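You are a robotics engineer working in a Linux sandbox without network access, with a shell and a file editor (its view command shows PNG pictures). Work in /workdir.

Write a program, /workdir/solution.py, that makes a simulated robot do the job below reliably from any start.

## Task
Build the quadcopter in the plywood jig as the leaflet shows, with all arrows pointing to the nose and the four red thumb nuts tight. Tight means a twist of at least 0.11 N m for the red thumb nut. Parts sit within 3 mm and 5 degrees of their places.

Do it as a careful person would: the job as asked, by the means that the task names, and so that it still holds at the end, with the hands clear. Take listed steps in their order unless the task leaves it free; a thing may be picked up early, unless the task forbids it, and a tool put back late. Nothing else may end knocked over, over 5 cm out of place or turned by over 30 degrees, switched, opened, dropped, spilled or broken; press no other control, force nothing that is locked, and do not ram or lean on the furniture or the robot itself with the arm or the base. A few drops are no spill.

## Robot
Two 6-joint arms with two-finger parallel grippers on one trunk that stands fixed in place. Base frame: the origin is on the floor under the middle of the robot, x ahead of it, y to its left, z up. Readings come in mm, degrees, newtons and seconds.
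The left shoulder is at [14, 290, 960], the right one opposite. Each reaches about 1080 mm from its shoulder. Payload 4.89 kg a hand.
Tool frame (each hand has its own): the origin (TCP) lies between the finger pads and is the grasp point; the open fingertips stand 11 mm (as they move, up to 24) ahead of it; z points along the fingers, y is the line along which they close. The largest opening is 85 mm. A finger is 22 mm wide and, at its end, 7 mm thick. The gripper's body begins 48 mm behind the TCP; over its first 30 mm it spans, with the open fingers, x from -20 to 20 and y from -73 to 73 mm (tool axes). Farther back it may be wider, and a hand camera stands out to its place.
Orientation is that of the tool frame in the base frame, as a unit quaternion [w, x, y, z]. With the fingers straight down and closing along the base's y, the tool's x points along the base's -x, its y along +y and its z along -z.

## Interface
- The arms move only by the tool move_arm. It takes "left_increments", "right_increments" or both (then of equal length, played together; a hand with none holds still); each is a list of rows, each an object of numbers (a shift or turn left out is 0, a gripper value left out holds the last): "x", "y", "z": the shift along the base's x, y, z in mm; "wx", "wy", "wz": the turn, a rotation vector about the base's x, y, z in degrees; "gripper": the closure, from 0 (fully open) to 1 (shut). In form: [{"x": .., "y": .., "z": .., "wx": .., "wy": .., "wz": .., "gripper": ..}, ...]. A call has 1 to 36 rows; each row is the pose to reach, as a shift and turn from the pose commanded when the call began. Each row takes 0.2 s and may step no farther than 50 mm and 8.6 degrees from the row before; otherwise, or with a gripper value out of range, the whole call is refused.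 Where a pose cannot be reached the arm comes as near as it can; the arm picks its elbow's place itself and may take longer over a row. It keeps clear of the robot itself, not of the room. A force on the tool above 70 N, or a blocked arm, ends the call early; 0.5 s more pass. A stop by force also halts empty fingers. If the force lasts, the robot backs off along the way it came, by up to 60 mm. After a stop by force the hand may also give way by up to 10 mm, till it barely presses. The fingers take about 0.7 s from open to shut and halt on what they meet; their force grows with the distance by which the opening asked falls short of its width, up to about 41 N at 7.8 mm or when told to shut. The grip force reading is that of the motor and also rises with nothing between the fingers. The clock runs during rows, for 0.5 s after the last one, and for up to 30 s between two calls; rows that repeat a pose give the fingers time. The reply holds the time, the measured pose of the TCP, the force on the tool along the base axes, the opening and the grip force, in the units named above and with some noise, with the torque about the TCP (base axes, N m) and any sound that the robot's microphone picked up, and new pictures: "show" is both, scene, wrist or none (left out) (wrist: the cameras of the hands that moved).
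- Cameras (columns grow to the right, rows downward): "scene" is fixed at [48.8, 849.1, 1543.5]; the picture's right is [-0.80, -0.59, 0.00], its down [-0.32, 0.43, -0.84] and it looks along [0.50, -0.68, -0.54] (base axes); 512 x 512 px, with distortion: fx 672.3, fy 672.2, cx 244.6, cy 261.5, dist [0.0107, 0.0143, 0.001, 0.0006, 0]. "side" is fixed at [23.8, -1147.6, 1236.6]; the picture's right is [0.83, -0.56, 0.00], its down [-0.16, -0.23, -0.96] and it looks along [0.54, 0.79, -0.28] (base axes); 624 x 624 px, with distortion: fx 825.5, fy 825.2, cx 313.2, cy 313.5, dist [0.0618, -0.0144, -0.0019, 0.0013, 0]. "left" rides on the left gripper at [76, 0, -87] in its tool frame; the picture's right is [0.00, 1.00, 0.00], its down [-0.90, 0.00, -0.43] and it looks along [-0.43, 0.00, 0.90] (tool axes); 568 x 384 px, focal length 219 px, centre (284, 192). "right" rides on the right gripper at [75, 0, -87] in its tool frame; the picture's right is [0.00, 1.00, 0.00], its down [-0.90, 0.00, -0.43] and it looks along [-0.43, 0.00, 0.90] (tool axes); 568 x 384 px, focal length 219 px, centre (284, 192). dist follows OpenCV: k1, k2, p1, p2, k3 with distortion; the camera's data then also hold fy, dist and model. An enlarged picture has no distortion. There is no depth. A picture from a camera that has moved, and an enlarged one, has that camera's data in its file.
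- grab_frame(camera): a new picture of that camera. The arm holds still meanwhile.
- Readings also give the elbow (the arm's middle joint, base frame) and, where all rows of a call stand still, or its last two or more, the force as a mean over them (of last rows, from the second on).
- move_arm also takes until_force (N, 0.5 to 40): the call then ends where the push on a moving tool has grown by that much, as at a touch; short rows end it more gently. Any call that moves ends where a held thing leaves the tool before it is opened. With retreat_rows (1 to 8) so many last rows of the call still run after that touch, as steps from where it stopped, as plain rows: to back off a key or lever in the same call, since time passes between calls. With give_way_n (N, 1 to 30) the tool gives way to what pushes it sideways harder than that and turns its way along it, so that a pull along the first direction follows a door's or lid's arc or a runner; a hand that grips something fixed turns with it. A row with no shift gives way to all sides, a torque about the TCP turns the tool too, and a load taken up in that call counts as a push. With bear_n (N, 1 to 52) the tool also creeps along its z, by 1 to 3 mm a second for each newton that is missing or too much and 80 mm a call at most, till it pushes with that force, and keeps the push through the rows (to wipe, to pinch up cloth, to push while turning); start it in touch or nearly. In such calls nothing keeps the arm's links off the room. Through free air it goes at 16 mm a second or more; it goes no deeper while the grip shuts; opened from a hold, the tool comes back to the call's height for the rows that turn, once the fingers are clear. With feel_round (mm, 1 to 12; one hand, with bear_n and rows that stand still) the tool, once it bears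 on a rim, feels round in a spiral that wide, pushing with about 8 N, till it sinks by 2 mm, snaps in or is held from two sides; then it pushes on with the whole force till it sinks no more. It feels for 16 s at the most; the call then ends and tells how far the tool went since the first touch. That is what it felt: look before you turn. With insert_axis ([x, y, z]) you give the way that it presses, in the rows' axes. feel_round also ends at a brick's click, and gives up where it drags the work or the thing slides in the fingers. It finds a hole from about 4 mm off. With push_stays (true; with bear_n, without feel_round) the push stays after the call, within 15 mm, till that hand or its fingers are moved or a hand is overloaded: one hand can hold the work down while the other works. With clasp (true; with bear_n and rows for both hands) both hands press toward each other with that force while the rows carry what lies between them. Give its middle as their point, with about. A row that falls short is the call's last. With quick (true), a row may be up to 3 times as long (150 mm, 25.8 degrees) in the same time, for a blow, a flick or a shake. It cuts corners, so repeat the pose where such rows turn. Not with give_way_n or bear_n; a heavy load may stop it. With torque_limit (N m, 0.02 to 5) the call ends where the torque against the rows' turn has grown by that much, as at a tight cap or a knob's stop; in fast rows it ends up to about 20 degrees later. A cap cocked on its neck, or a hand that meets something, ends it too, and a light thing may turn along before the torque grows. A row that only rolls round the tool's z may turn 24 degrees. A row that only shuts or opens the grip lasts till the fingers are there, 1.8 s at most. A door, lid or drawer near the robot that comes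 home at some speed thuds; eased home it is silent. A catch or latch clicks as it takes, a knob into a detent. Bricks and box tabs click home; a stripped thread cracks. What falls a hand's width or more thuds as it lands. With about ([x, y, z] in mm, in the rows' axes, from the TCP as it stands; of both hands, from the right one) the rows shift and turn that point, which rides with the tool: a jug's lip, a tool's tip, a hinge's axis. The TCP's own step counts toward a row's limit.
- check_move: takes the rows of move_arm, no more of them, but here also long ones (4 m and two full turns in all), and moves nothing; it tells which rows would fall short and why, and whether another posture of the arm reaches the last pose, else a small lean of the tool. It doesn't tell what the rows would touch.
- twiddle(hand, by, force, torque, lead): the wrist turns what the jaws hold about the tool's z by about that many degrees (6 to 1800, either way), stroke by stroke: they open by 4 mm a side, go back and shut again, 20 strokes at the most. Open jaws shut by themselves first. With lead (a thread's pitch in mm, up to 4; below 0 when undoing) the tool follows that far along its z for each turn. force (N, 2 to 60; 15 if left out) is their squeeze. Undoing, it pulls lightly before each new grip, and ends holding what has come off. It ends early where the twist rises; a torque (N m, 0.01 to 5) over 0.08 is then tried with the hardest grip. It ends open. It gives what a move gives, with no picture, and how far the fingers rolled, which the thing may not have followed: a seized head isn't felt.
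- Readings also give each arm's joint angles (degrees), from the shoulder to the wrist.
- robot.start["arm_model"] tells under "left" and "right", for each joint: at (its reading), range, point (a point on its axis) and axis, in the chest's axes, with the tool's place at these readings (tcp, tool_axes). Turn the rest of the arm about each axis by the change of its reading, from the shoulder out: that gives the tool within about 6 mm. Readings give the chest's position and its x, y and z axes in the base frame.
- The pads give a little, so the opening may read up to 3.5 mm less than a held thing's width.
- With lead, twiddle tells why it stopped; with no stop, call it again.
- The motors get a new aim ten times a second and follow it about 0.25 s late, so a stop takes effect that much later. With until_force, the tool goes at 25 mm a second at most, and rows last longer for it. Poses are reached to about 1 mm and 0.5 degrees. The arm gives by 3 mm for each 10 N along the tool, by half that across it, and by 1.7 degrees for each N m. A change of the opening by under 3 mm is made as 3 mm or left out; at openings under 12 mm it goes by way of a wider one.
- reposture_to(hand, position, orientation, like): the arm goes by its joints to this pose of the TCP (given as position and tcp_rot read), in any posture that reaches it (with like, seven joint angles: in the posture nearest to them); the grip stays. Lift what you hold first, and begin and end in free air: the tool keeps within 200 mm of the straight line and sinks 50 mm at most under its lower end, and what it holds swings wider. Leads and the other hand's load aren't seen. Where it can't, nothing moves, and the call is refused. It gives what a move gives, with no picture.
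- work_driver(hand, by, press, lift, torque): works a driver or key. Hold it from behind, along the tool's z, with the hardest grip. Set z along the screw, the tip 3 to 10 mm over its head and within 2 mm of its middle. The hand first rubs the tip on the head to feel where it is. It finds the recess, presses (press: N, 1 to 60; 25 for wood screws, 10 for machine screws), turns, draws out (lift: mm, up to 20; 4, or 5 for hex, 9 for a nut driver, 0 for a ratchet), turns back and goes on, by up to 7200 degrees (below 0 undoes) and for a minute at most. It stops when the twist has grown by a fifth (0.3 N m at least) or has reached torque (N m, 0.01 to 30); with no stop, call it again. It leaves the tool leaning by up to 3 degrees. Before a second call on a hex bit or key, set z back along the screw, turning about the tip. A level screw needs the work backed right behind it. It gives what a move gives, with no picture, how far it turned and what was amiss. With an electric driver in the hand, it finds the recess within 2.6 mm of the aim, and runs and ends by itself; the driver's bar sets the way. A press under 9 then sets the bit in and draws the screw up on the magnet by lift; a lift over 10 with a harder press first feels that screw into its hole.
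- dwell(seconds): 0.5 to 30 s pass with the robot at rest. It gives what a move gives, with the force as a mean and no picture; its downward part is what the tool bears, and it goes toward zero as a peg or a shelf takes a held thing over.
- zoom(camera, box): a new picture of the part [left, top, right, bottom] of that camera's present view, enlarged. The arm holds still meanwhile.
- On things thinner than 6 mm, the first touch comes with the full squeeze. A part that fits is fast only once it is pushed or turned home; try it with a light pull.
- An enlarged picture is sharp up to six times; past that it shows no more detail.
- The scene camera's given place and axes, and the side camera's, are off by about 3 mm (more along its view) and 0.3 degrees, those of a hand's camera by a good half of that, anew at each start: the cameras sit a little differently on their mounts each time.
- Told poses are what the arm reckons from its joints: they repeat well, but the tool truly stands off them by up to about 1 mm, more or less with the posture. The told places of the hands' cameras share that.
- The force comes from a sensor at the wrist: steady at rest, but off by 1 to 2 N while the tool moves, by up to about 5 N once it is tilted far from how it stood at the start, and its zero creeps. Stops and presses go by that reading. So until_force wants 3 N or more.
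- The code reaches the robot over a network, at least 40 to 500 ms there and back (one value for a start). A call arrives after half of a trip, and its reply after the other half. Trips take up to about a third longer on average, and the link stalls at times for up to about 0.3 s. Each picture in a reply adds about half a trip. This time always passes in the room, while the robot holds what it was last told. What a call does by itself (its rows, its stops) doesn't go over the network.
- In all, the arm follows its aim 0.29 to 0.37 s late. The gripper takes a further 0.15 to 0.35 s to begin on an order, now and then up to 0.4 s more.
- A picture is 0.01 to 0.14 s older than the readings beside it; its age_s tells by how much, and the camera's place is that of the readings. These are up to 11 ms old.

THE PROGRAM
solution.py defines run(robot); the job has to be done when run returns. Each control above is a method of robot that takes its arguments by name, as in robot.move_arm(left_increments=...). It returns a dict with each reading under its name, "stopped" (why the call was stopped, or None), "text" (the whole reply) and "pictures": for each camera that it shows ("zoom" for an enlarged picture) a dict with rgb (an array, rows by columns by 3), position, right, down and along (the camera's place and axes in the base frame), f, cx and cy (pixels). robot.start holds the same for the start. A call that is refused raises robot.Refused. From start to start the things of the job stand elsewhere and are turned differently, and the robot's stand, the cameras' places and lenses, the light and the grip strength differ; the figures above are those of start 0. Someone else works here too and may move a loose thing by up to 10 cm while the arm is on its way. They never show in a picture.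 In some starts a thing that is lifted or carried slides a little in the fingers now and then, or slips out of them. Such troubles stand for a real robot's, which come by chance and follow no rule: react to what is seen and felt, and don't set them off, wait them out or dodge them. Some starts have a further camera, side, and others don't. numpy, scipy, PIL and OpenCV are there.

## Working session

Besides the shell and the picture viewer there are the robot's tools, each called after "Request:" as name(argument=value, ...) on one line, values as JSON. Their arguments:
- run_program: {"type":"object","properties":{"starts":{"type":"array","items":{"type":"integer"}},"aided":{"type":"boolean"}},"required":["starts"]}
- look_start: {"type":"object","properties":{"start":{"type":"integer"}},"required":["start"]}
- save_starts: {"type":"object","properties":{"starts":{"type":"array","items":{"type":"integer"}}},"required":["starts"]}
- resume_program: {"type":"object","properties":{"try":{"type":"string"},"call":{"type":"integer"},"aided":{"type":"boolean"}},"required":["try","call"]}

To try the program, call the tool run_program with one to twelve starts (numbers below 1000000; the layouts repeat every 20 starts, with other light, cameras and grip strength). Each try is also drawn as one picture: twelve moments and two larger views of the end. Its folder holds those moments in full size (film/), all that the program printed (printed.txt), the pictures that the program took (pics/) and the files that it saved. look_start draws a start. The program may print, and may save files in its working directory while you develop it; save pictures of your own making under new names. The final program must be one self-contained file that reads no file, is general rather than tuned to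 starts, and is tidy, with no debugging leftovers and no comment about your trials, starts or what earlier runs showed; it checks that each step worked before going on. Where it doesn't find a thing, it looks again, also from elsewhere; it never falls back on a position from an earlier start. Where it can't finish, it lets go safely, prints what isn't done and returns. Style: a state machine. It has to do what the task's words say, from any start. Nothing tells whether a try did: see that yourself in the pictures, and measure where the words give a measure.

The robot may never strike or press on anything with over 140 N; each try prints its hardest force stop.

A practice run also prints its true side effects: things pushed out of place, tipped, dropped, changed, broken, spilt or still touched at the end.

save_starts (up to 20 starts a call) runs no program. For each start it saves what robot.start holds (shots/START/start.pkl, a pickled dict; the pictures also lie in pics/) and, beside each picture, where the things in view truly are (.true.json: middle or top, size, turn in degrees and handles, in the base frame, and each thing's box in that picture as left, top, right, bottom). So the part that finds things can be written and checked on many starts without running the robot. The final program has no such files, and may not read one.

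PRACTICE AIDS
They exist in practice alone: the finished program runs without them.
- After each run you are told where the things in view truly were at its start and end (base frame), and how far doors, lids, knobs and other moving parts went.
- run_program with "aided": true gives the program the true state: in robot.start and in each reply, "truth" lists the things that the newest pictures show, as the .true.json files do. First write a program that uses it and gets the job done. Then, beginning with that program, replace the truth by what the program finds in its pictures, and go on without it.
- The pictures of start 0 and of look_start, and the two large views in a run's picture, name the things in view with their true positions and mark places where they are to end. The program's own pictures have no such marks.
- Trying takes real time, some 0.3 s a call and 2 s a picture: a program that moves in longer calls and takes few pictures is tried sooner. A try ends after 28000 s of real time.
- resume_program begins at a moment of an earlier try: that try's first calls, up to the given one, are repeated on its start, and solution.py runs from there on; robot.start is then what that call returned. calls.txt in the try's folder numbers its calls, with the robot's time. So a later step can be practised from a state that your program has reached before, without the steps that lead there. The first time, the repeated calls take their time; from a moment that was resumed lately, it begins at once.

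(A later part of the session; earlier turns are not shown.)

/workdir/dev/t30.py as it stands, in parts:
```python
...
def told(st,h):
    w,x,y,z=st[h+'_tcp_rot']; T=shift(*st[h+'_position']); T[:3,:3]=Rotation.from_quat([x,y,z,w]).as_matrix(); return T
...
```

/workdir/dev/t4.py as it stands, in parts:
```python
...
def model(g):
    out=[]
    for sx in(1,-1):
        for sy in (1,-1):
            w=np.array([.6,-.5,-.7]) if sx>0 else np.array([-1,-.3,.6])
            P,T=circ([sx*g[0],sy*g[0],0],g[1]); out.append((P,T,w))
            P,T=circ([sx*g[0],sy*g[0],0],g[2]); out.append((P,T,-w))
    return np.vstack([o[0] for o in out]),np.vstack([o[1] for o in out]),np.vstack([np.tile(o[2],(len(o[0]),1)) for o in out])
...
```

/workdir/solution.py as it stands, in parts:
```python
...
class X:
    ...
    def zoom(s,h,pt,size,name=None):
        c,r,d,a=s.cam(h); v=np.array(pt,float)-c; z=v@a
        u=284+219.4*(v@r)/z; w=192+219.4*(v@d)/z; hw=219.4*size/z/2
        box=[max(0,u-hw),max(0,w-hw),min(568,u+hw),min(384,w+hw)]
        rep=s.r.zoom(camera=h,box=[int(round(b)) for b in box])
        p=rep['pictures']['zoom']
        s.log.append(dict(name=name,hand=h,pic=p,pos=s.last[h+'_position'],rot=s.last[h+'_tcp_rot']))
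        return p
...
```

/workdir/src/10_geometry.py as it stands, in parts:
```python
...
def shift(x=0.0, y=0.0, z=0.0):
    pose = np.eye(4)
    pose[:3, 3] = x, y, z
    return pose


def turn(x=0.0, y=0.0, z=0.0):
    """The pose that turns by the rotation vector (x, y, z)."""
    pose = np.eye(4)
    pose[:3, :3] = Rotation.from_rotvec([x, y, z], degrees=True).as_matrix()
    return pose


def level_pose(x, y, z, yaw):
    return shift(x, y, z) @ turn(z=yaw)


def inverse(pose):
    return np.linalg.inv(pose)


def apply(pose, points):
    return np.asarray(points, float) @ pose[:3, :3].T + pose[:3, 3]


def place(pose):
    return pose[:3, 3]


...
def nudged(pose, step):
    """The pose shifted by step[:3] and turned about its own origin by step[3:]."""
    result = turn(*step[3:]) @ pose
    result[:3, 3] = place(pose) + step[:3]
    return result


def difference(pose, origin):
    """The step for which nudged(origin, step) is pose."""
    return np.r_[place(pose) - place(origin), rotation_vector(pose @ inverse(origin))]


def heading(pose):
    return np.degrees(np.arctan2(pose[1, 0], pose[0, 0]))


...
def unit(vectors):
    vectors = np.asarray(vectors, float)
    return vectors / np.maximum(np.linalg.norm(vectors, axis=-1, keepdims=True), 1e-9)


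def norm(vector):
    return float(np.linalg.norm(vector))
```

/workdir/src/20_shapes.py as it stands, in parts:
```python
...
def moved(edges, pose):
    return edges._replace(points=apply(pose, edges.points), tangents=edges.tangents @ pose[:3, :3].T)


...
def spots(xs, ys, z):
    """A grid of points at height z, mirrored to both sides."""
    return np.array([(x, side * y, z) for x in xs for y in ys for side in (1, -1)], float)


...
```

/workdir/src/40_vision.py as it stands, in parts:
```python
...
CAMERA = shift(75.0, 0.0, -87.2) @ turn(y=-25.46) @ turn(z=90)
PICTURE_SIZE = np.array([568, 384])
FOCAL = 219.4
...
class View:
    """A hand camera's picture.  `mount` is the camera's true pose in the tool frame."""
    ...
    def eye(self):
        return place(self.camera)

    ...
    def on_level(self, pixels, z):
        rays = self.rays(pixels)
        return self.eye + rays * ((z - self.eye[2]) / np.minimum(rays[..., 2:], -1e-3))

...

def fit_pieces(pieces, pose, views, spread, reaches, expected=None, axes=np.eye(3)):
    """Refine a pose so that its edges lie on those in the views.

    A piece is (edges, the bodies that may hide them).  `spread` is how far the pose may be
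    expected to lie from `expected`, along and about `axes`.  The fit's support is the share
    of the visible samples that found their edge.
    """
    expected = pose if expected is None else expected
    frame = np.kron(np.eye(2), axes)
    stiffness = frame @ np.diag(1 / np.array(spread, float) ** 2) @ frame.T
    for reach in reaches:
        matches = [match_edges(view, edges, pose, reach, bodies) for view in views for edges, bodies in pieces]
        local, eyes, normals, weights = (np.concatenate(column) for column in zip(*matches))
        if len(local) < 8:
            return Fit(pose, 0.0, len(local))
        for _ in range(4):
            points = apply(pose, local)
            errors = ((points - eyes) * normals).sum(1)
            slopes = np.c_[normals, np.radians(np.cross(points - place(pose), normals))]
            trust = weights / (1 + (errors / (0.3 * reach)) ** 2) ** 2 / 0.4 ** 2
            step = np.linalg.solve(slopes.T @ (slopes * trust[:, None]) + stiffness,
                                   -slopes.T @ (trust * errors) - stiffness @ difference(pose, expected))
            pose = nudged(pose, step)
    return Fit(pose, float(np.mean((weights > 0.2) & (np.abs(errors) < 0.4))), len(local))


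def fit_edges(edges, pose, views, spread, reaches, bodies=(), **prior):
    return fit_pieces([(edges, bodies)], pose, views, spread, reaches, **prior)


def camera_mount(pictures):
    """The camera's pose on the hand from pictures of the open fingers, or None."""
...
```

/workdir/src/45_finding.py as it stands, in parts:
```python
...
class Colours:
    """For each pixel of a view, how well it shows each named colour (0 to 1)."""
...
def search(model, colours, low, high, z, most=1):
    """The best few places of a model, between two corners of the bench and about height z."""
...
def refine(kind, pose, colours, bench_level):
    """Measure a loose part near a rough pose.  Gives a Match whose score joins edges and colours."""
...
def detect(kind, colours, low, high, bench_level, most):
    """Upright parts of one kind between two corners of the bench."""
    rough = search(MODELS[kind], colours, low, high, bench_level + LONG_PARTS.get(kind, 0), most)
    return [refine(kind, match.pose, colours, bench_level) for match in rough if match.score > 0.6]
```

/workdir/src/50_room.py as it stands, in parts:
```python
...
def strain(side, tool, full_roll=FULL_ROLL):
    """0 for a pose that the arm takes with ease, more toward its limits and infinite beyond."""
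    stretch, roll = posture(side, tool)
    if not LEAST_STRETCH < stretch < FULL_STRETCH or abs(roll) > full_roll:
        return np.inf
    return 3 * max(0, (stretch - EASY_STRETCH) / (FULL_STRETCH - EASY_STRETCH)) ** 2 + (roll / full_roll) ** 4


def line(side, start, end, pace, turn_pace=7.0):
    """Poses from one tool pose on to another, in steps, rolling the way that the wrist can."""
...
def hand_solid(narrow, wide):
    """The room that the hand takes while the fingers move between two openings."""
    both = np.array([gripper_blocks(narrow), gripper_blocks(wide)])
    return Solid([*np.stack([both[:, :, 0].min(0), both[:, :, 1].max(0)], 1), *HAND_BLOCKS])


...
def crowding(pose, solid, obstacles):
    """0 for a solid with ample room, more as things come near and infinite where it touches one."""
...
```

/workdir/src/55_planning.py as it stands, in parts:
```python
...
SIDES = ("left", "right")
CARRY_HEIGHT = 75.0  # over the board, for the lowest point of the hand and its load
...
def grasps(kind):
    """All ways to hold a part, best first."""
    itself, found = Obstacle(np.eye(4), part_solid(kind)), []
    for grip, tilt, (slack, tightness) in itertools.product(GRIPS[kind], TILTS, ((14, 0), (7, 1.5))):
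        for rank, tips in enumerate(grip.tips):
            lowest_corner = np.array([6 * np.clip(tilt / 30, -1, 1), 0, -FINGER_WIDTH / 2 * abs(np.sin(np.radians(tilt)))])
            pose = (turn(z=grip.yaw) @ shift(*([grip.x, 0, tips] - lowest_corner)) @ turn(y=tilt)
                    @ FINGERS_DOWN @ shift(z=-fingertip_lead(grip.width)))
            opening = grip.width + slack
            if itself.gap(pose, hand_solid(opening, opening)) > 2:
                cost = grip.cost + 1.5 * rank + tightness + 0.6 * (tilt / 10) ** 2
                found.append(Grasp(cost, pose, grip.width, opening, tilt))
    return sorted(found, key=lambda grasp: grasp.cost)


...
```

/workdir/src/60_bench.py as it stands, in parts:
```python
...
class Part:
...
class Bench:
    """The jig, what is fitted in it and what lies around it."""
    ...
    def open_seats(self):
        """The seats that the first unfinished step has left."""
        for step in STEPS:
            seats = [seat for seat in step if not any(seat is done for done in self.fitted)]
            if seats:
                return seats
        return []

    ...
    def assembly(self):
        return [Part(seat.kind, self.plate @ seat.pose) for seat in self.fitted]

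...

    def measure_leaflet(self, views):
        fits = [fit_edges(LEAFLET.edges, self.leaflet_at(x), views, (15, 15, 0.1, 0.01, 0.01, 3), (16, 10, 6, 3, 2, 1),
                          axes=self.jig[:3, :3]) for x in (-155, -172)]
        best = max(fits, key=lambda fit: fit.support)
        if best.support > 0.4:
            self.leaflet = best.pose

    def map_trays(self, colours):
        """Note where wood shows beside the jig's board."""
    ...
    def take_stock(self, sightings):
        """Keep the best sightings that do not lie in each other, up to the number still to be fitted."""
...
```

```bash
cd /workdir; sed -i 's|cost = grip.cost + 1.5 \* rank + tightness + 0.6 \* (tilt / 10) \*\* 2|cost = grip.cost + 1.5 * rank + tightness + 2 * bool(tilt) + 0.6 * (tilt / 10) ** 2|' src/55_planning.py
cat > src/70_hand.py <<'E'
# ---------------------------------------------------------------- one arm with its gripper and camera

ROWS_PER_CALL = 36
FINGER_BOXES = ([142, 192, 426, 384], [213, 288, 355, 384])
SURVEY_BOXES = ([40, 20, 324, 212], [244, 20, 528, 212])


class Halted(Exception):
    """A move through what should be free air was cut short."""


class Hand:
    def __init__(self, robot, side):
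        self.robot, self.side = robot, side
        self.mount = None
        self.offset = np.zeros(6)  # from the told pose to the one that the camera's data imply
        self.least_opening = 0.0
        self.note(robot.start)

    def note(self, reply):
        w, x, y, z = reply[f"{self.side}_tcp_rot"]
        self.told = shift(*reply[f"{self.side}_position"])
        self.told[:3, :3] = Rotation.from_quat([x, y, z, w]).as_matrix()
        self.opening = reply[f"{self.side}_width"]
        self.force = np.array(reply[f"{self.side}_force"])
        return reply

    @property
    def pose(self):
        return nudged(self.told, self.offset)

    def play(self, poses, opening=None, **options):
        """Run one call with a row for each pose.  Gives why it was stopped, or None."""
        origin = self.pose
        rows = [dict(zip(("x", "y", "z", "wx", "wy", "wz"), difference(pose, origin).round(3).tolist())) for pose in poses]
        if opening is not None:
            rows[0]["gripper"] = float(np.clip(1 - opening / WIDE_OPEN, 0, 1))
        return self.note(self.robot.move_arm(**{f"{self.side}_increments": rows}, **options))["stopped"]

    def path(self, stations):
        """The poses along straight lines through (pose, pace) stations."""
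        poses = [self.pose]
        for pose, pace in stations:
            poses += line(self.side, poses[-1], pose, pace)
        return poses[1:]

    def move(self, *poses, pace=40.0, opening=None):
        """Go through free air by way of these poses."""
        path = self.path((pose, pace) for pose in poses)
        path.append(path[-1])
        while path:
            origin = self.pose
            count = sum(1 for _ in itertools.takewhile(
                lambda pose: norm(difference(pose, origin)[3:]) < 160, path[:ROWS_PER_CALL]))
            stopped = self.play(path[:count], opening)
            if stopped:
                raise Halted(stopped)
            path, opening = path[count:], None

    def feel(self, stations, force):
        """Go through (pose, pace) stations until a touch.  Gives whether there was one."""
        path = self.path(stations)
        return any(self.play(path[first:first + ROWS_PER_CALL], until_force=force)
                   for first in range(0, len(path), ROWS_PER_CALL))

    def set_opening(self, opening):
        self.play([self.pose] * 2, opening)

    def picture(self, box):
        reply = self.note(self.robot.zoom(camera=self.side, box=[int(round(edge)) for edge in box]))
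        self.offset = difference(View(reply["pictures"]["zoom"]).tool, self.told)
        return reply["pictures"]["zoom"]

    def view(self, box):
        return View(self.picture(box), CAMERA if self.mount is None else self.mount, max(self.opening, self.least_opening))

    def look(self, points, margin=6.0):
        """A view enlarged to take in these points, with a margin in mm."""
        local = apply(inverse(self.pose @ (CAMERA if self.mount is None else self.mount)), points)
        depths = np.maximum(local[:, 2:], 20)
        low = np.maximum((PICTURE_SIZE / 2 + FOCAL * (local[:, :2] - margin) / depths).min(0), 0)
        high = np.minimum((PICTURE_SIZE / 2 + FOCAL * (local[:, :2] + margin) / depths).max(0), PICTURE_SIZE)
        size = PICTURE_SIZE * np.clip(((high - low) / PICTURE_SIZE).max(), 1 / 6, 1)
        corner = np.clip((low + high - size) / 2, 0, PICTURE_SIZE - size)
        return self.view([*corner, *(corner + size)])

    def calibrate(self):
        """Find out how the camera sits on the hand, if that is not known yet."""
        if self.mount is None and self.opening > WIDE_OPEN - 0.5:
            self.mount = camera_mount([self.picture(box) for box in FINGER_BOXES])

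E
cat > src/80_builder.py <<'E'
# ---------------------------------------------------------------- the state machine

PARKED = {"left": shift(400, 470, 1080) @ FINGERS_DOWN, "right": shift(380, -440, 1080) @ FINGERS_DOWN}
# Where to look for the jig, in the base frame.
JIG_STATIONS = [("left", 780, 100), ("left", 640, 300), ("right", 780, -200), ("left", 600, 0), ("right", 600, -300)]
# Where to look for parts, in the jig's frame.
SURVEY_STATIONS = [("left", 85, -220), ("left", -60, -220), ("left", -60, 0), ("left", 85, 0),
                   ("right", 85, 280), ("right", -60, 280), ("right", -230, 300)]


def overlook(side, target, yaw, height, least_slant=0):
    """A tool pose whose camera sees a target from a height, as steeply as the arm's reach allows."""
    for slant in range(least_slant, 50, 5):
        tool = level_pose(*target, yaw) @ turn(y=-slant) @ shift(-45, 0, height / np.cos(np.radians(slant)))
        tool = tool @ FINGERS_DOWN @ shift(*-place(CAMERA))
        if strain(side, tool) < 2:
            break
    return tool


class Builder:
    """Each state is a method that gives the next state."""

    def __init__(self, robot):
        self.robot = robot
        self.hands = {side: Hand(robot, side) for side in SIDES}
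        self.hand = self.hands["left"]
        self.parked = set()
        self.bench = self.part = self.seat = self.plan = None
        self.held = None  # the held part's pose in the tool frame
        self.tries = Counter()
        self.trouble = None

    def run(self):
        state = self.find_jig
        while state:
            try:
                state = state()
            except Halted as halt:
                state = self.give_up(str(halt))

    # ------------------------------------------------------------ getting about

    def use(self, side):
        """Work with this hand from now on, with the other one out of the way."""
        for other in SIDES:
            if other != side and other not in self.parked:
                self.hand = self.hands[other]
                self.travel(PARKED[other])
                self.parked.add(other)
        self.parked.discard(side)
        self.hand = self.hands[side]

    def raised(self, tool):
        """The tool pose, raised as far as needed to pass over everything on the bench."""
        points = hand_solid(0, WIDE_OPEN).corners
        if self.held is not None:
            points = np.r_[points, apply(self.held, self.part.solid.corners)]
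        board = self.bench.jig[2, 3] if self.bench else BOARD_LEVEL
        return shift(z=max(0, board + CARRY_HEIGHT - apply(tool, points)[:, 2].min())) @ tool

    def forward(self, tool):
        """The tool pose, drawn as far from the leaflet as needed to turn freely."""
        return shift(*max(0, -30 - self.bench.local(place(tool))[0]) * self.bench.jig[:3, 0]) @ tool if self.bench else tool

    def travel(self, goal, opening=None):
        """Go up, across and down to a tool pose."""
        start, end = self.raised(self.hand.pose), self.raised(goal)
        far = norm(difference(end, start)[:2]) > 120 or norm(difference(end, start)[3:]) > 20
        route = [start, self.forward(start), self.forward(end), end] if far else [start, end]
        across = [self.raised(pose) for a, b in zip(route, route[1:]) if norm(difference(a, b)) > 1
                  for pose in line(self.hand.side, a, b, 30)]
        if norm(difference(start, self.hand.pose)) > 3 and opening is not None:
            self.hand.move(start)
        self.hand.move(start, *across, goal, opening=opening)

    # ------------------------------------------------------------ finding the work

    def find_jig(self):
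        for side, x, y in JIG_STATIONS:
            self.use(side)
            self.travel(overlook(side, (x, y, BOARD_LEVEL), 0, 350, least_slant=15), opening=WIDE_OPEN)
            self.hand.calibrate()
            views = [self.hand.view(box) for box in SURVEY_BOXES]
            for match in search(JIG, [Colours(view) for view in views], (x - 170, y - 300), (x + 200, y + 300), BOARD_LEVEL, 2):
                fit = fit_edges(JIG.edges, match.pose, views, (8, 8, 8, 0.05, 0.05, 4), (8, 5, 3, 2, 1, 0.6))
                if match.score > 0.55 and fit.support > 0.4 and fit.count > 100:
                    self.bench = Bench(fit.pose)
                    return self.survey
        return self.give_up("the jig was not found")

    def scan(self, side, x, y, kinds, height=320):
        """Look over a stretch of the bench.  Gives the views' colours and the parts sighted."""
        bench = self.bench
        self.use(side)
        self.travel(overlook(side, apply(bench.jig, [x, y, -BOARD_THICKNESS]), heading(bench.jig) + 180, height), WIDE_OPEN)
        self.hand.calibrate()
        colours = [Colours(self.hand.view(box)) for box in SURVEY_BOXES]
        frame = [(0, 0), (PICTURE_SIZE[0], 0), (0, PICTURE_SIZE[1]), PICTURE_SIZE]
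        seen = np.concatenate([shades.view.on_level(frame, bench.level)[:, :2] for shades in colours])
        return colours, [Part(kind, match.pose, match.score) for kind in kinds for match in detect(
            kind, colours, seen.min(0), seen.max(0), bench.level, COUNTS[kind] + (4 if kind == "spacer" else 1))]

    def survey(self):
        colours, sightings = [], []
        for station in SURVEY_STATIONS:
            shades, parts = self.scan(*station, MODELS)
            colours += shades
            sightings += parts
        views = [shades.view for shades in colours]
        self.bench.relocate(fit_edges(JIG.edges, self.bench.jig, views, (3, 3, 3, 0.02, 0.02, 1), (3, 2, 1, 0.6)).pose, self.bench.jig)
        self.bench.measure_leaflet(views)
        self.bench.map_trays(colours)
        self.bench.take_stock(sightings)
        return self.choose

    def search_again(self):
        kinds = {seat.kind for seat in self.bench.open_seats()}
        self.tries["search"] += 1
        if self.tries["search"] > 3:
            return self.give_up("a part was not found")
        sightings = list(self.bench.loose)
        for side, x, y in SURVEY_STATIONS:
            sightings += self.scan(side, x, y, kinds)[1]
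        self.bench.take_stock(sightings)
        return self.choose

    # ------------------------------------------------------------ deciding

    def prejudice(self, side, grasp):
        return 1.0 * (side != self.hand.side) + 4 * self.part.failures[side, grasp.tilt, grasp.opening]

    def choose(self):
        bench = self.bench
        seats = bench.open_seats()
        if not seats:
            return self.finish
        pairs = [(seat, part) for seat in seats for part in bench.loose if part.kind == seat.kind]
        if not pairs:
            return self.search_again
        for relay in (False, True):
            for seat, self.part in pairs:
                self.plan = (bench.plan_relay if relay else bench.plan_fitting)(self.part, seat, self.prejudice)
                if self.plan:
                    self.seat = None if relay else seat
                    return self.approach
        return self.give_up(f"there is no way to take the {seats[0].kind} to its place")

    # ------------------------------------------------------------ picking up

    def approach(self):
        part, grasp, bench = self.part, self.plan.grasp, self.bench
        self.tries["approach"] += 1
        if self.tries["approach"] > 8:
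            return self.give_up(f"the {part.kind} could not be fitted")
        self.use(self.plan.side)
        hand, variant = self.hand, inverse(part.pose) @ self.plan.start
        obstacles, solid = bench.obstacles(), hand_solid(grasp.opening, grasp.opening)
        above = self.raised(self.plan.start @ grasp.pose)
        aside = [shift(*-way * unit(above[:3, 0] * [1, 1, 0])) @ above for way in (60, 30)]
        self.travel(next((pose for pose in aside if strain(hand.side, pose) < 3 and crowding(pose, solid, obstacles) == 0), above),
                    grasp.opening)
        first = hand.look(apply(part.pose, part.solid.corners), margin=25)
        match = refine(part.kind, part.pose, [Colours(first)], bench.level)
        if match.score < 0.45:
            bench.loose.remove(part)
            return self.search_again
        part.pose = match.pose
        tool = part.pose @ variant @ grasp.pose
        hand.move(self.raised(tool), shift(z=22) @ tool)
        second = hand.look(apply(part.pose, part.solid.corners))
        spread = (2, 2, 3, 2, 2, 3) if part.kind in LONG_PARTS else (2, 2, 2, 0.1, 0.1, 3)
        fit = fit_edges(part.model.edges, part.pose, [first, second], spread, (2, 1.5, 1, 0.6, 0.4))
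        if fit_edges(part.model.edges, fit.pose, [second], (0.1,) * 6, (0.4,)).support < 0.4:
            return self.approach
        part.pose = fit.pose
        self.plan = self.plan._replace(start=part.pose @ variant)
        return self.grasp

    def grasp(self):
        hand, grasp = self.hand, self.plan.grasp
        tool = self.plan.start @ grasp.pose
        hand.feel([(shift(z=18) @ tool, 4), (shift(z=4) @ tool, 2.5), (tool, 1.5), (tool, 1)], force=5)
        if hand.pose[2, 3] - tool[2, 3] < 1.5:
            hand.set_opening(0)
            if -4.5 < hand.opening - grasp.width < 1.5:
                self.held, hand.least_opening = inverse(hand.pose) @ self.plan.start, grasp.width
                return self.lift
            hand.set_opening(grasp.opening)
        self.part.failures[hand.side, grasp.tilt, grasp.opening] += 1
        hand.move(self.raised(hand.pose), pace=15)
        return self.choose

    def measure_held(self, view):
        tool = view.tool
        fit = fit_edges(self.part.model.edges, tool @ self.held, [view], (0.6, 0.3, 0.3, 0.2, 1.0, 0.3), (2, 1.5, 1, 0.6, 0.4),
                        axes=(tool @ turn(y=self.plan.grasp.tilt))[:3, :3])
        self.held = inverse(tool) @ fit.pose
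        return fit

    def look_at_held(self):
        return self.hand.look(apply(self.hand.pose @ self.held, self.part.solid.corners))

    def lift(self):
        self.hand.move(shift(z=8) @ self.hand.pose, shift(z=30) @ self.hand.pose, pace=8)
        self.measure_held(self.look_at_held())
        return self.align if self.seat else self.put_down

    # ------------------------------------------------------------ fitting

    def holding_at(self, pose, height=0.0):
        """The tool pose that holds the part at a height over a pose."""
        return shift(z=height) @ pose @ inverse(self.held)

    def goal(self):
        return self.bench.plate @ self.seat.pose @ self.variant

    def look_at_work(self):
        points = apply(self.bench.plate, spots((-80, 80), (60,), 0) if self.bench.fitted else spots((-125, 125), (125,), -8))
        view = self.hand.look(points[apply(inverse(self.hand.pose), points)[:, 0] > -150])
        return view

    def align(self):
        hand, bench = self.hand, self.bench
        self.variant = inverse(bench.plate @ self.seat.pose) @ self.plan.goal
        self.travel(self.raised(self.holding_at(self.goal(), self.seat.rise + 25)))
        first = self.look_at_work()
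        bench.measure_work([(first, [(first.tool @ self.held, self.part.model.blocks)])])
        hand.move(self.holding_at(self.goal(), self.seat.rise + 5), pace=12)
        second = self.look_at_work()
        self.measure_held(self.look_at_held())
        bench.measure_work([(view, [(view.tool @ self.held, self.part.model.blocks)]) for view in (first, second)])
        return self.insert

    def insert(self):
        hand, rise = self.hand, self.seat.rise
        heights = [(rise + 3, 1), (rise + 2.9, 1), (rise - 3, 0.75), (3, 3), (-2.5, 0.75)]
        hand.feel([(self.holding_at(self.goal(), height), pace) for height, pace in heights], force=6)
        short = (hand.pose @ self.held)[2, 3] - self.goal()[2, 3]
        if self.part.kind == "thumb nut":
            return self.tighten
        if short < 1.2:
            return self.release
        self.tries["insert"] += 1
        if self.tries["insert"] > 2:
            return self.give_up(f"the {self.part.kind} does not go home")
        hand.move(self.holding_at(self.goal(), rise + 5), pace=5)
        return self.align

    def tighten(self):
        for _ in range(4):
            reply = self.hand.note(self.robot.twiddle(hand=self.hand.side, by=1800, force=20, torque=0.15, lead=0.7))
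            if reply["stopped"]:
                break
        return self.release

    def release(self):
        hand = self.hand
        hand.set_opening(self.plan.grasp.width + 7)
        self.held, hand.least_opening = None, 0.0
        hand.move(shift(z=10) @ hand.pose, self.raised(shift(z=10) @ hand.pose), pace=12)
        return self.check if self.seat else self.choose

    def put_down(self):
        goal = self.plan.goal
        self.travel(self.holding_at(goal, 12))
        self.hand.feel([(self.holding_at(goal, 3), 3), (self.holding_at(goal, -4), 0.75)], force=4)
        self.part.pose = level_pose(*place(goal), 0) if self.part.model.round else goal
        return self.release

    def check(self):
        bench = self.bench
        view = self.hand.look(apply(self.goal(), self.part.solid.corners), margin=25)
        fit = fit_edges(self.part.model.edges, self.goal(), [view], (2, 2, 1, 1, 1, 3), (2, 1.5, 1, 0.6, 0.4),
                        bodies=[part.body for part in bench.assembly()])
        bench.loose.remove(self.part)
        bench.fitted.append(self.seat)
        self.tries.clear()
        return self.choose

    # ------------------------------------------------------------ ending

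    def give_up(self, trouble):
        self.trouble = trouble
        return self.finish

    def finish(self):
        if self.trouble:
            print(f"Not done: {self.trouble}.")
        if self.held is None:
            self.travel(PARKED[self.hand.side])
        return None


def run(robot):
    Builder(robot).run()
E
python - <<'E'
p='src/60_bench.py'; s=open(p).read()
s=s.replace('''    def measure_leaflet(self, views):''','''    def relocate(self, measured, expected):
        """Correct the jig and the plate by what one of them was found to be off."""
        correction = measured @ inverse(expected)
        self.jig, self.plate = correction @ self.jig, correction @ self.plate

    def measure_work(self, sights):
        """Measure the assembly, or else the empty jig, in (view, bodies that hide it) sights."""
        parts = self.assembly()
        pieces = [(moved(part.model.edges, seat.pose), [other.body for other in parts if other is not part])
                  for seat, part in zip(self.fitted, parts)] or [(moved(JIG.edges, inverse(self.plate) @ self.jig), [])]
        fit = fit_pieces([(view, edges, bodies + more) for view, more in sights for edges, bodies in pieces],
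                         self.plate, (2, 2, 1.5, 0.05, 0.05, 0.5), (2.5, 1.5, 1, 0.6, 0.4))
        self.relocate(fit.pose, self.plate)
        return fit

    def measure_leaflet(self, views):''')
open(p,'w').write(s)
p='src/40_vision.py'; s=open(p).read()
s=s.replace("def fit_pieces(pieces, pose, views, spread,","def fit_pieces(pieces, pose, spread,")
s=s.replace("A piece is (edges, the bodies that may hide them).  `spread` is how far the pose may be\n    expected","A piece is (view, edges, the bodies that may hide them).  `spread` is how far the pose may\n    be expected")
s=s.replace("for view in views for edges, bodies in pieces]","for view, edges, bodies in pieces]")
s=s.replace("return fit_pieces([(edges, bodies)], pose, views, spread, reaches, **prior)","return fit_pieces([(view, edges, bodies) for view in views], pose, spread, reaches, **prior)")
open(p,'w').write(s)
E
cat > dev/footer.py <<'E'

# ================= development only =================
import pickle as _pk, sys as _sys, time as _time, traceback as _tb
np.set_printoptions(precision=2, suppress=True, linewidth=200)
_LOG = dict(views=[], fits=[], truth=[], states=[])
_CUR = dict(b=None, t=0, n=0, state='')
def _p(*a): print(f"[{_CUR['n']:4d} {_CUR['t']:6.1f}]", *a)
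class _Robot:
    def __init__(s, r): s._r = r; s.start = r.start; s.Refused = r.Refused
    def __getattr__(s, name):
        f = getattr(s._r, name)
        def call(**kw):
            rep = f(**kw); _CUR['n'] += 1; _CUR['t'] = rep.get('t', _CUR['t'])
            if 'truth' in rep: _LOG['truth'].append((_CUR['n'], rep['truth']))
            h = _CUR['b'].hand.side; opts = {k: v for k, v in kw.items() if 'increments' not in k}
            txt = rep['text']
            if name == 'twiddle' or (name == 'move_arm' and (opts or rep['stopped'])) or name == 'dwell':
                _p('   ', name, opts, 'pos', rep[h + '_position'], 'F', rep[h + '_force'], 'T', rep[h + '_ft_torque'], 'w', rep[h + '_width'], '|', rep['stopped'])
            extra = {k: v for k, v in rep.items() if not k.startswith(('left_', 'right_', 'chest')) and k not in ('t', 'stopped', 'text', 'pictures', 'truth')}
            lines = [l for l in txt.split('\n') if not l.startswith(('t:', 'left_', 'right_', 'chest'))]
            if name != 'zoom' and (extra or lines): _p('      text', name, extra, ' / '.join(lines)[:400])
            return rep
        return call
_view = Hand.view
def _hview(self, box):
    v = _view(self, box); v.n = len(_LOG['views'])
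    _LOG['views'].append(dict(jpg=cv2.imencode('.png', v.rgb)[1], camera=v.camera, tool=v.tool, focal=v.focal, centre=v.centre, fingers=v.fingers, call=_CUR['n'], state=_CUR['state'], side=self.side))
    return v
Hand.view = _hview
_fit = fit_pieces
def fit_pieces(pieces, pose, spread, reaches, *a, **k):
    f = _fit(pieces, pose, spread, reaches, *a, **k)
    fr = _sys._getframe(1); names = []
    while fr and len(names) < 5: names.append(fr.f_code.co_name); fr = fr.f_back
    if not {'detect', 'camera_mount', 'measure_leaflet'} & set(names):
        who = next(n for n in names if n not in ('fit_edges', '<genexpr>', '<listcomp>'))
        ns = sorted({getattr(v, 'n', -1) for v, _, _ in pieces})
        d = difference(f.pose, pose); R = pieces[0][0].tool[:3, :3] if who == 'measure_held' else np.eye(3)
        _p(f"    fit#{len(_LOG['fits'])} {who} v{ns} sup {f.support:.2f} n {f.count} d", np.r_[d[:3] @ R, d[3:] @ R], 'at', place(f.pose))
        _LOG['fits'].append(dict(who=who, pieces=[(getattr(v, 'n', -1), tuple(e), b) for v, e, b in pieces], start=pose, pose=f.pose, spread=spread, reaches=reaches, kw=k, kind=getattr(_CUR['b'].part, 'kind', None)))
    return f
_STATES = [n for n in _STATE_NAMES.split() if hasattr(Builder, n)]
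def _wrap(name):
    f = getattr(Builder, name)
    def g(self):
        _CUR['state'] = name
        if name == 'choose':
            b = self.bench
            _LOG['states'].append(dict(call=_CUR['n'], jig=b.jig, plate=b.plate, leaflet=b.leaflet, trays=b.trays, loose=[(p.kind, p.pose, p.score) for p in b.loose],
                 fitted=[[i for i, q in enumerate(sum(STEPS, [])) if q is s][0] for s in b.fitted], mounts={h: v.mount for h, v in self.hands.items()}, side=self.hand.side, parked=set(self.parked)))
            if len(b.fitted) >= _STOP: return self.finish
        elif name == 'approach':
            q = self.plan; _p('==', self.part.kind, 'to', place(self.seat.pose) if self.seat else 'spot', q.side, 'tilt', q.grasp.tilt, 'open', q.grasp.opening, f'cost {q.cost:.1f} score {self.part.score:.2f}', self.bench.local(self.part.middle).round())
        else: _p(name)
        r = f(self)
        if name == 'insert' and self.held is not None and self.seat: _p('    INSERT off', self.part.kind, difference(self.hand.pose @ self.held, self.goal()))
        if name == 'grasp': _p('    width', self.hand.opening, self.hand.force)
        return r
    g.__name__ = name
    setattr(Builder, name, g)
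for _n in _STATES: _wrap(_n)
def run(robot):
    b = _CUR['b'] = Builder(_Robot(robot)); t0 = _time.time()
    try:
        if _RESUME:
            st = [s for s in _pk.load(open(_RESUME[0], 'rb'))['states'] if s['call'] == _RESUME[1]][-1]
            B = b.bench = Bench(st['jig']); B.plate, B.leaflet, B.trays = st['plate'], st['leaflet'], st['trays']
            B.loose = [Part(*x) for x in st['loose']]; B.fitted = [sum(STEPS, [])[i] for i in st['fitted']]
            for h in b.hands: b.hands[h].mount = st['mounts'][h]
            b.hand = b.hands[st['side']]; b.parked = st['parked']; b.find_jig = b.choose; _CUR['n'] = _RESUME[1]
        b.run()
    except Exception: print(_tb.format_exc())
    _pk.dump(_LOG, open('log.pkl', 'wb'))
    _p('END fitted', len(b.bench.fitted) if b.bench else None, 'real', round(_time.time() - t0), 'cpu', round(_time.process_time()))
    print('.\n' * 30)
E
cat > dev/mk.sh <<'E'
#!/bin/bash
# usage: mk.sh [stop] [resume-log resume-call]   |   mk.sh final
cd /workdir
python - "$@" <<'P'
import sys,glob
src="\n\n\n".join(open(f).read().strip("\n") for f in sorted(glob.glob('src/*.py')))+"\n"
a=sys.argv[1:]
if a[:1]!=['final']:
    src+=f"\n_STOP={a[0] if a else 99}\n_RESUME={(a[1],int(a[2])) if len(a)>2 else None}\n"
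    src+="_STATE_NAMES='find_jig survey search_again search_nearby choose approach grasp lift align insert feel_for_pins tighten release put_down check finish recover let_go inspect'\n"+open('dev/footer.py').read()
compile(src,'solution.py','exec'); open('solution.py','w').write(src); print(len(src.split('\n')),'lines')
P
E
chmod +x dev/mk.sh; dev/mk.sh
```

```text
1532 lines
```

Request:
run_program(starts=[0], aided=true)

```text
start 0: the program ran to its end; ended at 6 s after 3 calls; force stops 0; side effects: none; picture: runs/010_start0/film.png
truly, at the start (base frame, mm): stud plate middle [845.0, -192.0, 774.0], turned -151.0 degrees; orange motor arm middle [700.0, 227.0, 771.0], turned -88.0 degrees; orange motor arm middle [667.0, 59.0, 767.0], turned 172.0 degrees; blue motor arm middle [633.0, 241.0, 761.0], turned -104.0 degrees; blue motor arm middle [894.0, 227.0, 771.0], turned -92.0 degrees; battery deck middle [875.0, -373.0, 756.0], turned -88.0 degrees; speed controller middle [691.0, -236.0, 745.0], turned -89.0 degrees; flight controller middle [721.0, -306.0, 744.0], turned 162.0 degrees; camera pod middle [624.0, -204.0, 752.0], turned -12.0 degrees; video transmitter middle [644.0, -318.0, 756.0], turned -90.0 degrees; frame spacer middle [718.0, -410.0, 755.0], turned 69.0 degrees; frame spacer middle [645.0, -369.0, 755.0], turned -53.0 degrees; frame spacer middle [759.0, -406.0, 755.0], turned -166.0 degrees; frame spacer middle [603.0, -368.0, 755.0], turned -63.0 degrees; red thumb nut middle [611.0, -57.0, 746.0], turned -90.0 degrees; red thumb nut middle [623.0, -261.0, 746.0], turned -68.0 degrees
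truly, at the end (base frame, mm): stud plate middle [845.0, -192.0, 774.0], turned -151.0 degrees; orange motor arm middle [700.0, 227.0, 771.0], turned -88.0 degrees; orange motor arm middle [667.0, 59.0, 767.0], turned 172.0 degrees; blue motor arm middle [633.0, 241.0, 761.0], turned -104.0 degrees; blue motor arm middle [894.0, 227.0, 771.0], turned -92.0 degrees; battery deck middle [875.0, -373.0, 756.0], turned -88.0 degrees; speed controller middle [691.0, -236.0, 745.0], turned -89.0 degrees; flight controller middle [721.0, -306.0, 744.0], turned 162.0 degrees; camera pod middle [624.0, -204.0, 752.0], turned -12.0 degrees; video transmitter middle [644.0, -318.0, 756.0], turned -90.0 degrees; frame spacer middle [718.0, -410.0, 755.0], turned 69.0 degrees; frame spacer middle [645.0, -369.0, 755.0], turned -53.0 degrees; frame spacer middle [759.0, -406.0, 755.0], turned -166.0 degrees; frame spacer middle [603.0, -368.0, 755.0], turned -63.0 degrees; red thumb nut middle [611.0, -57.0, 746.0], turned -90.0 degrees; red thumb nut middle [623.0, -261.0, 746.0], turned -68.0 degrees
[   0    0.0] find_jig
[   1    3.0]       text move_arm {"right joints allow a turn about the tool's z of": [200.0, -140.0]} right joints allow a turn about the tool's z of: [200.0, -140.0]
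[   2    5.3]       text move_arm {"left joints allow a turn about the tool's z of": [190.0, -160.0]} left joints allow a turn about the tool's z of: [190.0, -160.0]
Traceback (most recent call last):
  File "solution.py", line 1527, in run
    b.run()
    ~~~~~^^
  File "solution.py", line 1194, in run
    state = state()
  File "solution.py", line 1511, in g
    r = f(self)
  File "solution.py", line 1239, in find_jig
    self.hand.calibrate()
    ~~~~~~~~~~~~~~~~~~~^^
  File "solution.py", line 1154, in calibrate
    self.mount = camera_mount([self.picture(box) for box in FINGER_BOXES])
                               ~~~~~~~~~~~~^^^^^
  File "solution.py", line 1134, in picture
    reply = self.note(self.robot.zoom(camera=self.side, box=[int(round(edge)) for edge in box]))
  File "solution.py", line 1085, in note
    w, x, y, z = reply[f"{self.side}_tcp_rot"]
                 ~~~~~^^^^^^^^^^^^^^^^^^^^^^^^
KeyError: 'left_tcp_rot'

[   3    5.3] END fitted None real 3 cpu 0
.
.
.
.
.
.
.
.
.
.
.
.
.
.
.
.
.
.
.
.
.
.
.
.
.
.
.
.
.
.
```

```bash
cd /workdir; python - <<'E'
p='src/70_hand.py'; s=open(p).read()
s=s.replace('''        reply = self.note(self.robot.zoom(camera=self.side, box=[int(round(edge)) for edge in box]))
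        self.offset = difference(View(reply["pictures"]["zoom"]).tool, self.told)
        return reply["pictures"]["zoom"]''','''        picture = self.robot.zoom(camera=self.side, box=[int(round(edge)) for edge in box])["pictures"]["zoom"]
        self.offset = difference(View(picture).tool, self.told)
        return picture''')
open(p,'w').write(s)
p='dev/footer.py'; s=open(p).read()
s=s.replace('''def _p(*a): print(f"[{_CUR['n']:4d} {_CUR['t']:6.1f}]", *a)''','''_F = []
def _p(*a):
    if not _F: _F.append(open('debug.txt', 'w'))
    print(f"[{_CUR['n']:3d} {_CUR['t']:4.0f}]", *a, file=_F[0], flush=True)''')
s=s.replace("    print('.\\n' * 30)\n","")
s=s.replace("except Exception: print(_tb.format_exc())","except Exception: print(_tb.format_exc()[-600:]); _p(_tb.format_exc())")
s=s.replace("('left_', 'right_', 'chest')","('left', 'right', 'chest')").replace("('t:', 'left_', 'right_', 'chest')","('t:', 'left', 'right', 'chest')")
s=s.replace("if name != 'zoom' and (extra or lines): _p('      text', name, extra, ' / '.join(lines)[:400])","if name != 'zoom' and lines: _p('      text', ' / '.join(lines)[:400])")
open(p,'w').write(s)
E
dev/mk.sh
```

```text
1534 lines
```

Request:
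run_program(starts=[0], aided=true)

```text
start 0: the program ran to its end; ended at 151 s after 78 calls; force stops 0; side effects: quad arm is still touched; picture: runs/011_start0/film.png
truly, at the start (base frame, mm): stud plate middle [845.0, -192.0, 774.0], turned -151.0 degrees; orange motor arm middle [700.0, 227.0, 771.0], turned -88.0 degrees; orange motor arm middle [667.0, 59.0, 767.0], turned 172.0 degrees; blue motor arm middle [633.0, 241.0, 761.0], turned -104.0 degrees; blue motor arm middle [894.0, 227.0, 771.0], turned -92.0 degrees; battery deck middle [875.0, -373.0, 756.0], turned -88.0 degrees; speed controller middle [691.0, -236.0, 745.0], turned -89.0 degrees; flight controller middle [721.0, -306.0, 744.0], turned 162.0 degrees; camera pod middle [624.0, -204.0, 752.0], turned -12.0 degrees; video transmitter middle [644.0, -318.0, 756.0], turned -90.0 degrees; frame spacer middle [718.0, -410.0, 755.0], turned 69.0 degrees; frame spacer middle [645.0, -369.0, 755.0], turned -53.0 degrees; frame spacer middle [759.0, -406.0, 755.0], turned -166.0 degrees; frame spacer middle [603.0, -368.0, 755.0], turned -63.0 degrees; red thumb nut middle [611.0, -57.0, 746.0], turned -90.0 degrees; red thumb nut middle [623.0, -261.0, 746.0], turned -68.0 degrees
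truly, at the end (base frame, mm): stud plate middle [785.0, -20.0, 784.0], turned -90.0 degrees; orange motor arm middle [700.0, 227.0, 771.0], turned -88.0 degrees; orange motor arm middle [722.0, -84.0, 779.0], turned -135.0 degrees; blue motor arm middle [633.0, 241.0, 761.0], turned -104.0 degrees; blue motor arm middle [894.0, 227.0, 771.0], turned -92.0 degrees; battery deck middle [875.0, -373.0, 756.0], turned -88.0 degrees; speed controller middle [691.0, -236.0, 745.0], turned -89.0 degrees; flight controller middle [721.0, -306.0, 744.0], turned 162.0 degrees; camera pod middle [624.0, -204.0, 752.0], turned -12.0 degrees; video transmitter middle [644.0, -318.0, 756.0], turned -90.0 degrees; frame spacer middle [718.0, -410.0, 755.0], turned 69.0 degrees; frame spacer middle [645.0, -369.0, 755.0], turned -53.0 degrees; frame spacer middle [759.0, -406.0, 755.0], turned -166.0 degrees; frame spacer middle [603.0, -368.0, 755.0], turned -63.0 degrees; red thumb nut middle [611.0, -57.0, 746.0], turned -90.0 degrees; red thumb nut middle [623.0, -261.0, 746.0], turned -68.0 degrees
Not done: the orange arm does not go home.
```

```bash
cd /workdir; cat runs/011_start0/debug.txt | cut -c1-260
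```

```text
[  0    0] find_jig
[  6    5]     fit#0 find_jig v[0, 1] sup 0.91 n 526 d [-0.61 -0.22 -0.16  0.02 -0.   -0.01] at [784.79 -19.82 751.84]
[  6    5] survey
[ 30   44]     fit#1 survey v[2, 3, 4, 5, 6, 7, 8, 9, 10, 11, 12, 13, 14, 15] sup 0.73 n 1038 d [-0.27 -0.24 -0.5   0.   -0.   -0.  ] at [784.53 -20.06 751.33]
[ 30   44] == stud plate to [0. 0. 0.] right tilt 0 open 82 cost 0.0 score 0.95 [-60. 172.  22.]
[ 32   51]     fit#2 refine v[16] sup 0.94 n 233 d [-1.01 -0.53  0.54  0.37  0.06 -0.05] at [ 843.81 -191.34  749.25]
[ 34   53]     fit#3 approach v[16, 17] sup 0.95 n 578 d [ 0.04  0.06 -0.11 -0.24 -0.15 -0.04] at [ 843.84 -191.28  749.14]
[ 34   53]     fit#4 approach v[17] sup 0.97 n 345 d [ 0.04 -0.01  0.   -0.03 -0.01  0.  ] at [ 843.89 -191.29  749.14]
[ 34   53] grasp
[ 35   56]     move_arm {'until_force': 5} pos [860.3, -220.5, 780.9] F [0.3, 0.0, 0.5] T [0.01, 0.06, 0.02] w 82.3 | None
[ 36   59]     width 67.5 [0.1 0.  3.1]
[ 36   59] lift
[ 38   61]     fit#5 measure_held v[18] sup 0.97 n 305 d [ 0.    0.19  0.1   0.   -0.15  0.05] at [ 843.62 -191.14  778.31]
[ 38   61] align
[ 40   65]     fit#6 measure_work v[19] sup 1.00 n 134 d [-0.35 -0.69  0.08 -0.   -0.   -0.03] at [784.18 -20.75 759.42]
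[ 43   67]     fit#7 measure_held v[21] sup 0.89 n 305 d [ 0.02 -0.07 -0.05  0.03  0.09  0.03] at [784.73 -20.89 770.56]
[ 43   67]     fit#8 measure_work v[19, 20] sup 1.00 n 134 d [-0.  0. -0. -0. -0. -0.] at [784.17 -20.75 759.42]
[ 43   67] insert
[ 44   73]     move_arm {'until_force': 6} pos [817.0, -20.0, 792.7] F [-0.9, -0.7, 3.6] T [0.08, 0.04, 0.04] w 67.5 | None
[ 44   73]     INSERT off stud plate [ 0.06 -0.27 -0.36 -0.12  0.08 -0.07]
[ 44   73] release
[ 46   77] check
[ 47   77]     fit#9 check v[22] sup 0.90 n 345 d [-0.4   0.02  0.24  0.08  0.    0.03] at [783.77 -20.73 759.66]
[ 47   77] == orange arm to [0.  0.  2.5] right tilt 0 open 28.2 cost 5.9 score 0.93 [117. -80.  16.]
[ 50   85]     fit#10 refine v[23] sup 0.92 n 221 d [-0.58 -0.24 -0.46  1.92  0.01  0.08] at [756.55  45.75 754.76]
[ 52   87]     fit#11 approach v[23, 24] sup 0.83 n 430 d [-0.05 -0.08  0.35 -0.4  -0.41 -0.04] at [756.5   45.67 755.11]
[ 52   87]     fit#12 approach v[24] sup 0.79 n 209 d [-0.01  0.    0.   -0.   -0.    0.01] at [756.49  45.67 755.11]
[ 52   87] grasp
[ 53   90]     move_arm {'until_force': 5} pos [676.4, 57.9, 778.8] F [0.5, 0.1, 0.5] T [-0.01, 0.09, 0.02] w 28.1 | None
[ 54   92]     width 13.7 [0.6 0.3 0.7]
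[ 54   92] lift
[ 56   94]     fit#13 measure_held v[25] sup 0.83 n 135 d [ 0.71 -0.24  0.08 -0.01 -0.16  0.21] at [756.57  45.45 784.93]
[ 56   94] align
[ 60  114]     fit#14 measure_work v[26] sup 0.94 n 248 d [-0.32  0.2   0.19  0.    0.   -0.03] at [783.85 -20.55 759.6 ]
[ 63  116]     fit#15 measure_held v[28] sup 0.76 n 136 d [-0.33 -0.06 -0.   -0.    0.08  0.02] at [783.44 -20.42 814.23]
[ 63  116]     fit#16 measure_work v[26, 27] sup 0.94 n 488 d [ 0.09  0.06 -0.01 -0.    0.   -0.03] at [783.94 -20.49 759.6 ]
[ 63  116] insert
[ 64  124]     move_arm {'until_force': 6} pos [728.4, -77.7, 789.4] F [0.0, -0.2, 1.6] T [0.09, -0.03, 0.02] w 13.7 | stopped in row 34 (right hand): the force on the tool changed by as much as was asked; the commanded pose now lies on the row's line, as far 
[ 64  124]       text stopped in row 34 (right hand): the force on the tool changed by as much as was asked; the commanded pose now lies on the row's line, as far along as the tool got
[ 65  127]     INSERT off orange arm [-1.09 -0.13 51.05 -0.26 -0.07  0.19]
[ 65  127] align
[ 67  129]     fit#17 measure_work v[29] sup 0.93 n 249 d [ 0.04 -0.76 -0.34 -0.    0.    0.07] at [783.98 -21.24 759.26]
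[ 70  130]     fit#18 measure_held v[31] sup 0.80 n 135 d [ 0.03 -0.01  0.03 -0.    0.01 -0.02] at [783.43 -21.27 813.6 ]
[ 70  130]     fit#19 measure_work v[29, 30] sup 0.92 n 488 d [-0.05  0.16  0.2   0.   -0.    0.01] at [783.92 -21.09 759.46]
[ 70  130] insert
[ 71  138]     move_arm {'until_force': 6} pos [728.4, -78.0, 791.9] F [-0.1, 0.2, 1.3] T [-0.1, 0.14, 0.01] w 13.7 | stopped in row 31 (right hand): the force on the tool changed by as much as was asked; the commanded pose now lies on the row's line, as far a
[ 71  138]       text stopped in row 31 (right hand): the force on the tool changed by as much as was asked; the commanded pose now lies on the row's line, as far along as the tool got
[ 72  140]     INSERT off orange arm [-0.09 -0.49 52.58  0.48 -0.51 -0.21]
[ 72  140] align
[ 74  142]     fit#20 measure_work v[32] sup 0.87 n 249 d [ 0.44 -0.28 -0.11  0.    0.   -0.05] at [784.37 -21.36 759.35]
[ 77  144]     fit#21 measure_held v[34] sup 0.77 n 135 d [-0.22  0.1   0.03  0.01  0.35 -0.04] at [784.13 -21.03 813.67]
[ 77  144]     fit#22 measure_work v[32, 33] sup 0.86 n 489 d [ 0.01 -0.03 -0.05  0.   -0.    0.01] at [784.38 -21.39 759.3 ]
[ 77  144] insert
[ 78  151]     move_arm {'until_force': 6} pos [728.6, -77.4, 791.5] F [0.0, -0.2, 1.6] T [-0.05, 0.11, 0.02] w 13.7 | stopped in row 32 (right hand): the force on the tool changed by as much as was asked; the commanded pose now lies on the row's line, as far 
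[ 78  151]       text stopped in row 32 (right hand): the force on the tool changed by as much as was asked; the commanded pose now lies on the row's line, as far along as the tool got
[ 78  151]     INSERT off orange arm [-0.01  0.11  2.36 -0.38  0.3   0.09]
[ 78  151] finish
[ 78  151] END fitted 1 real 122 cpu 13
```

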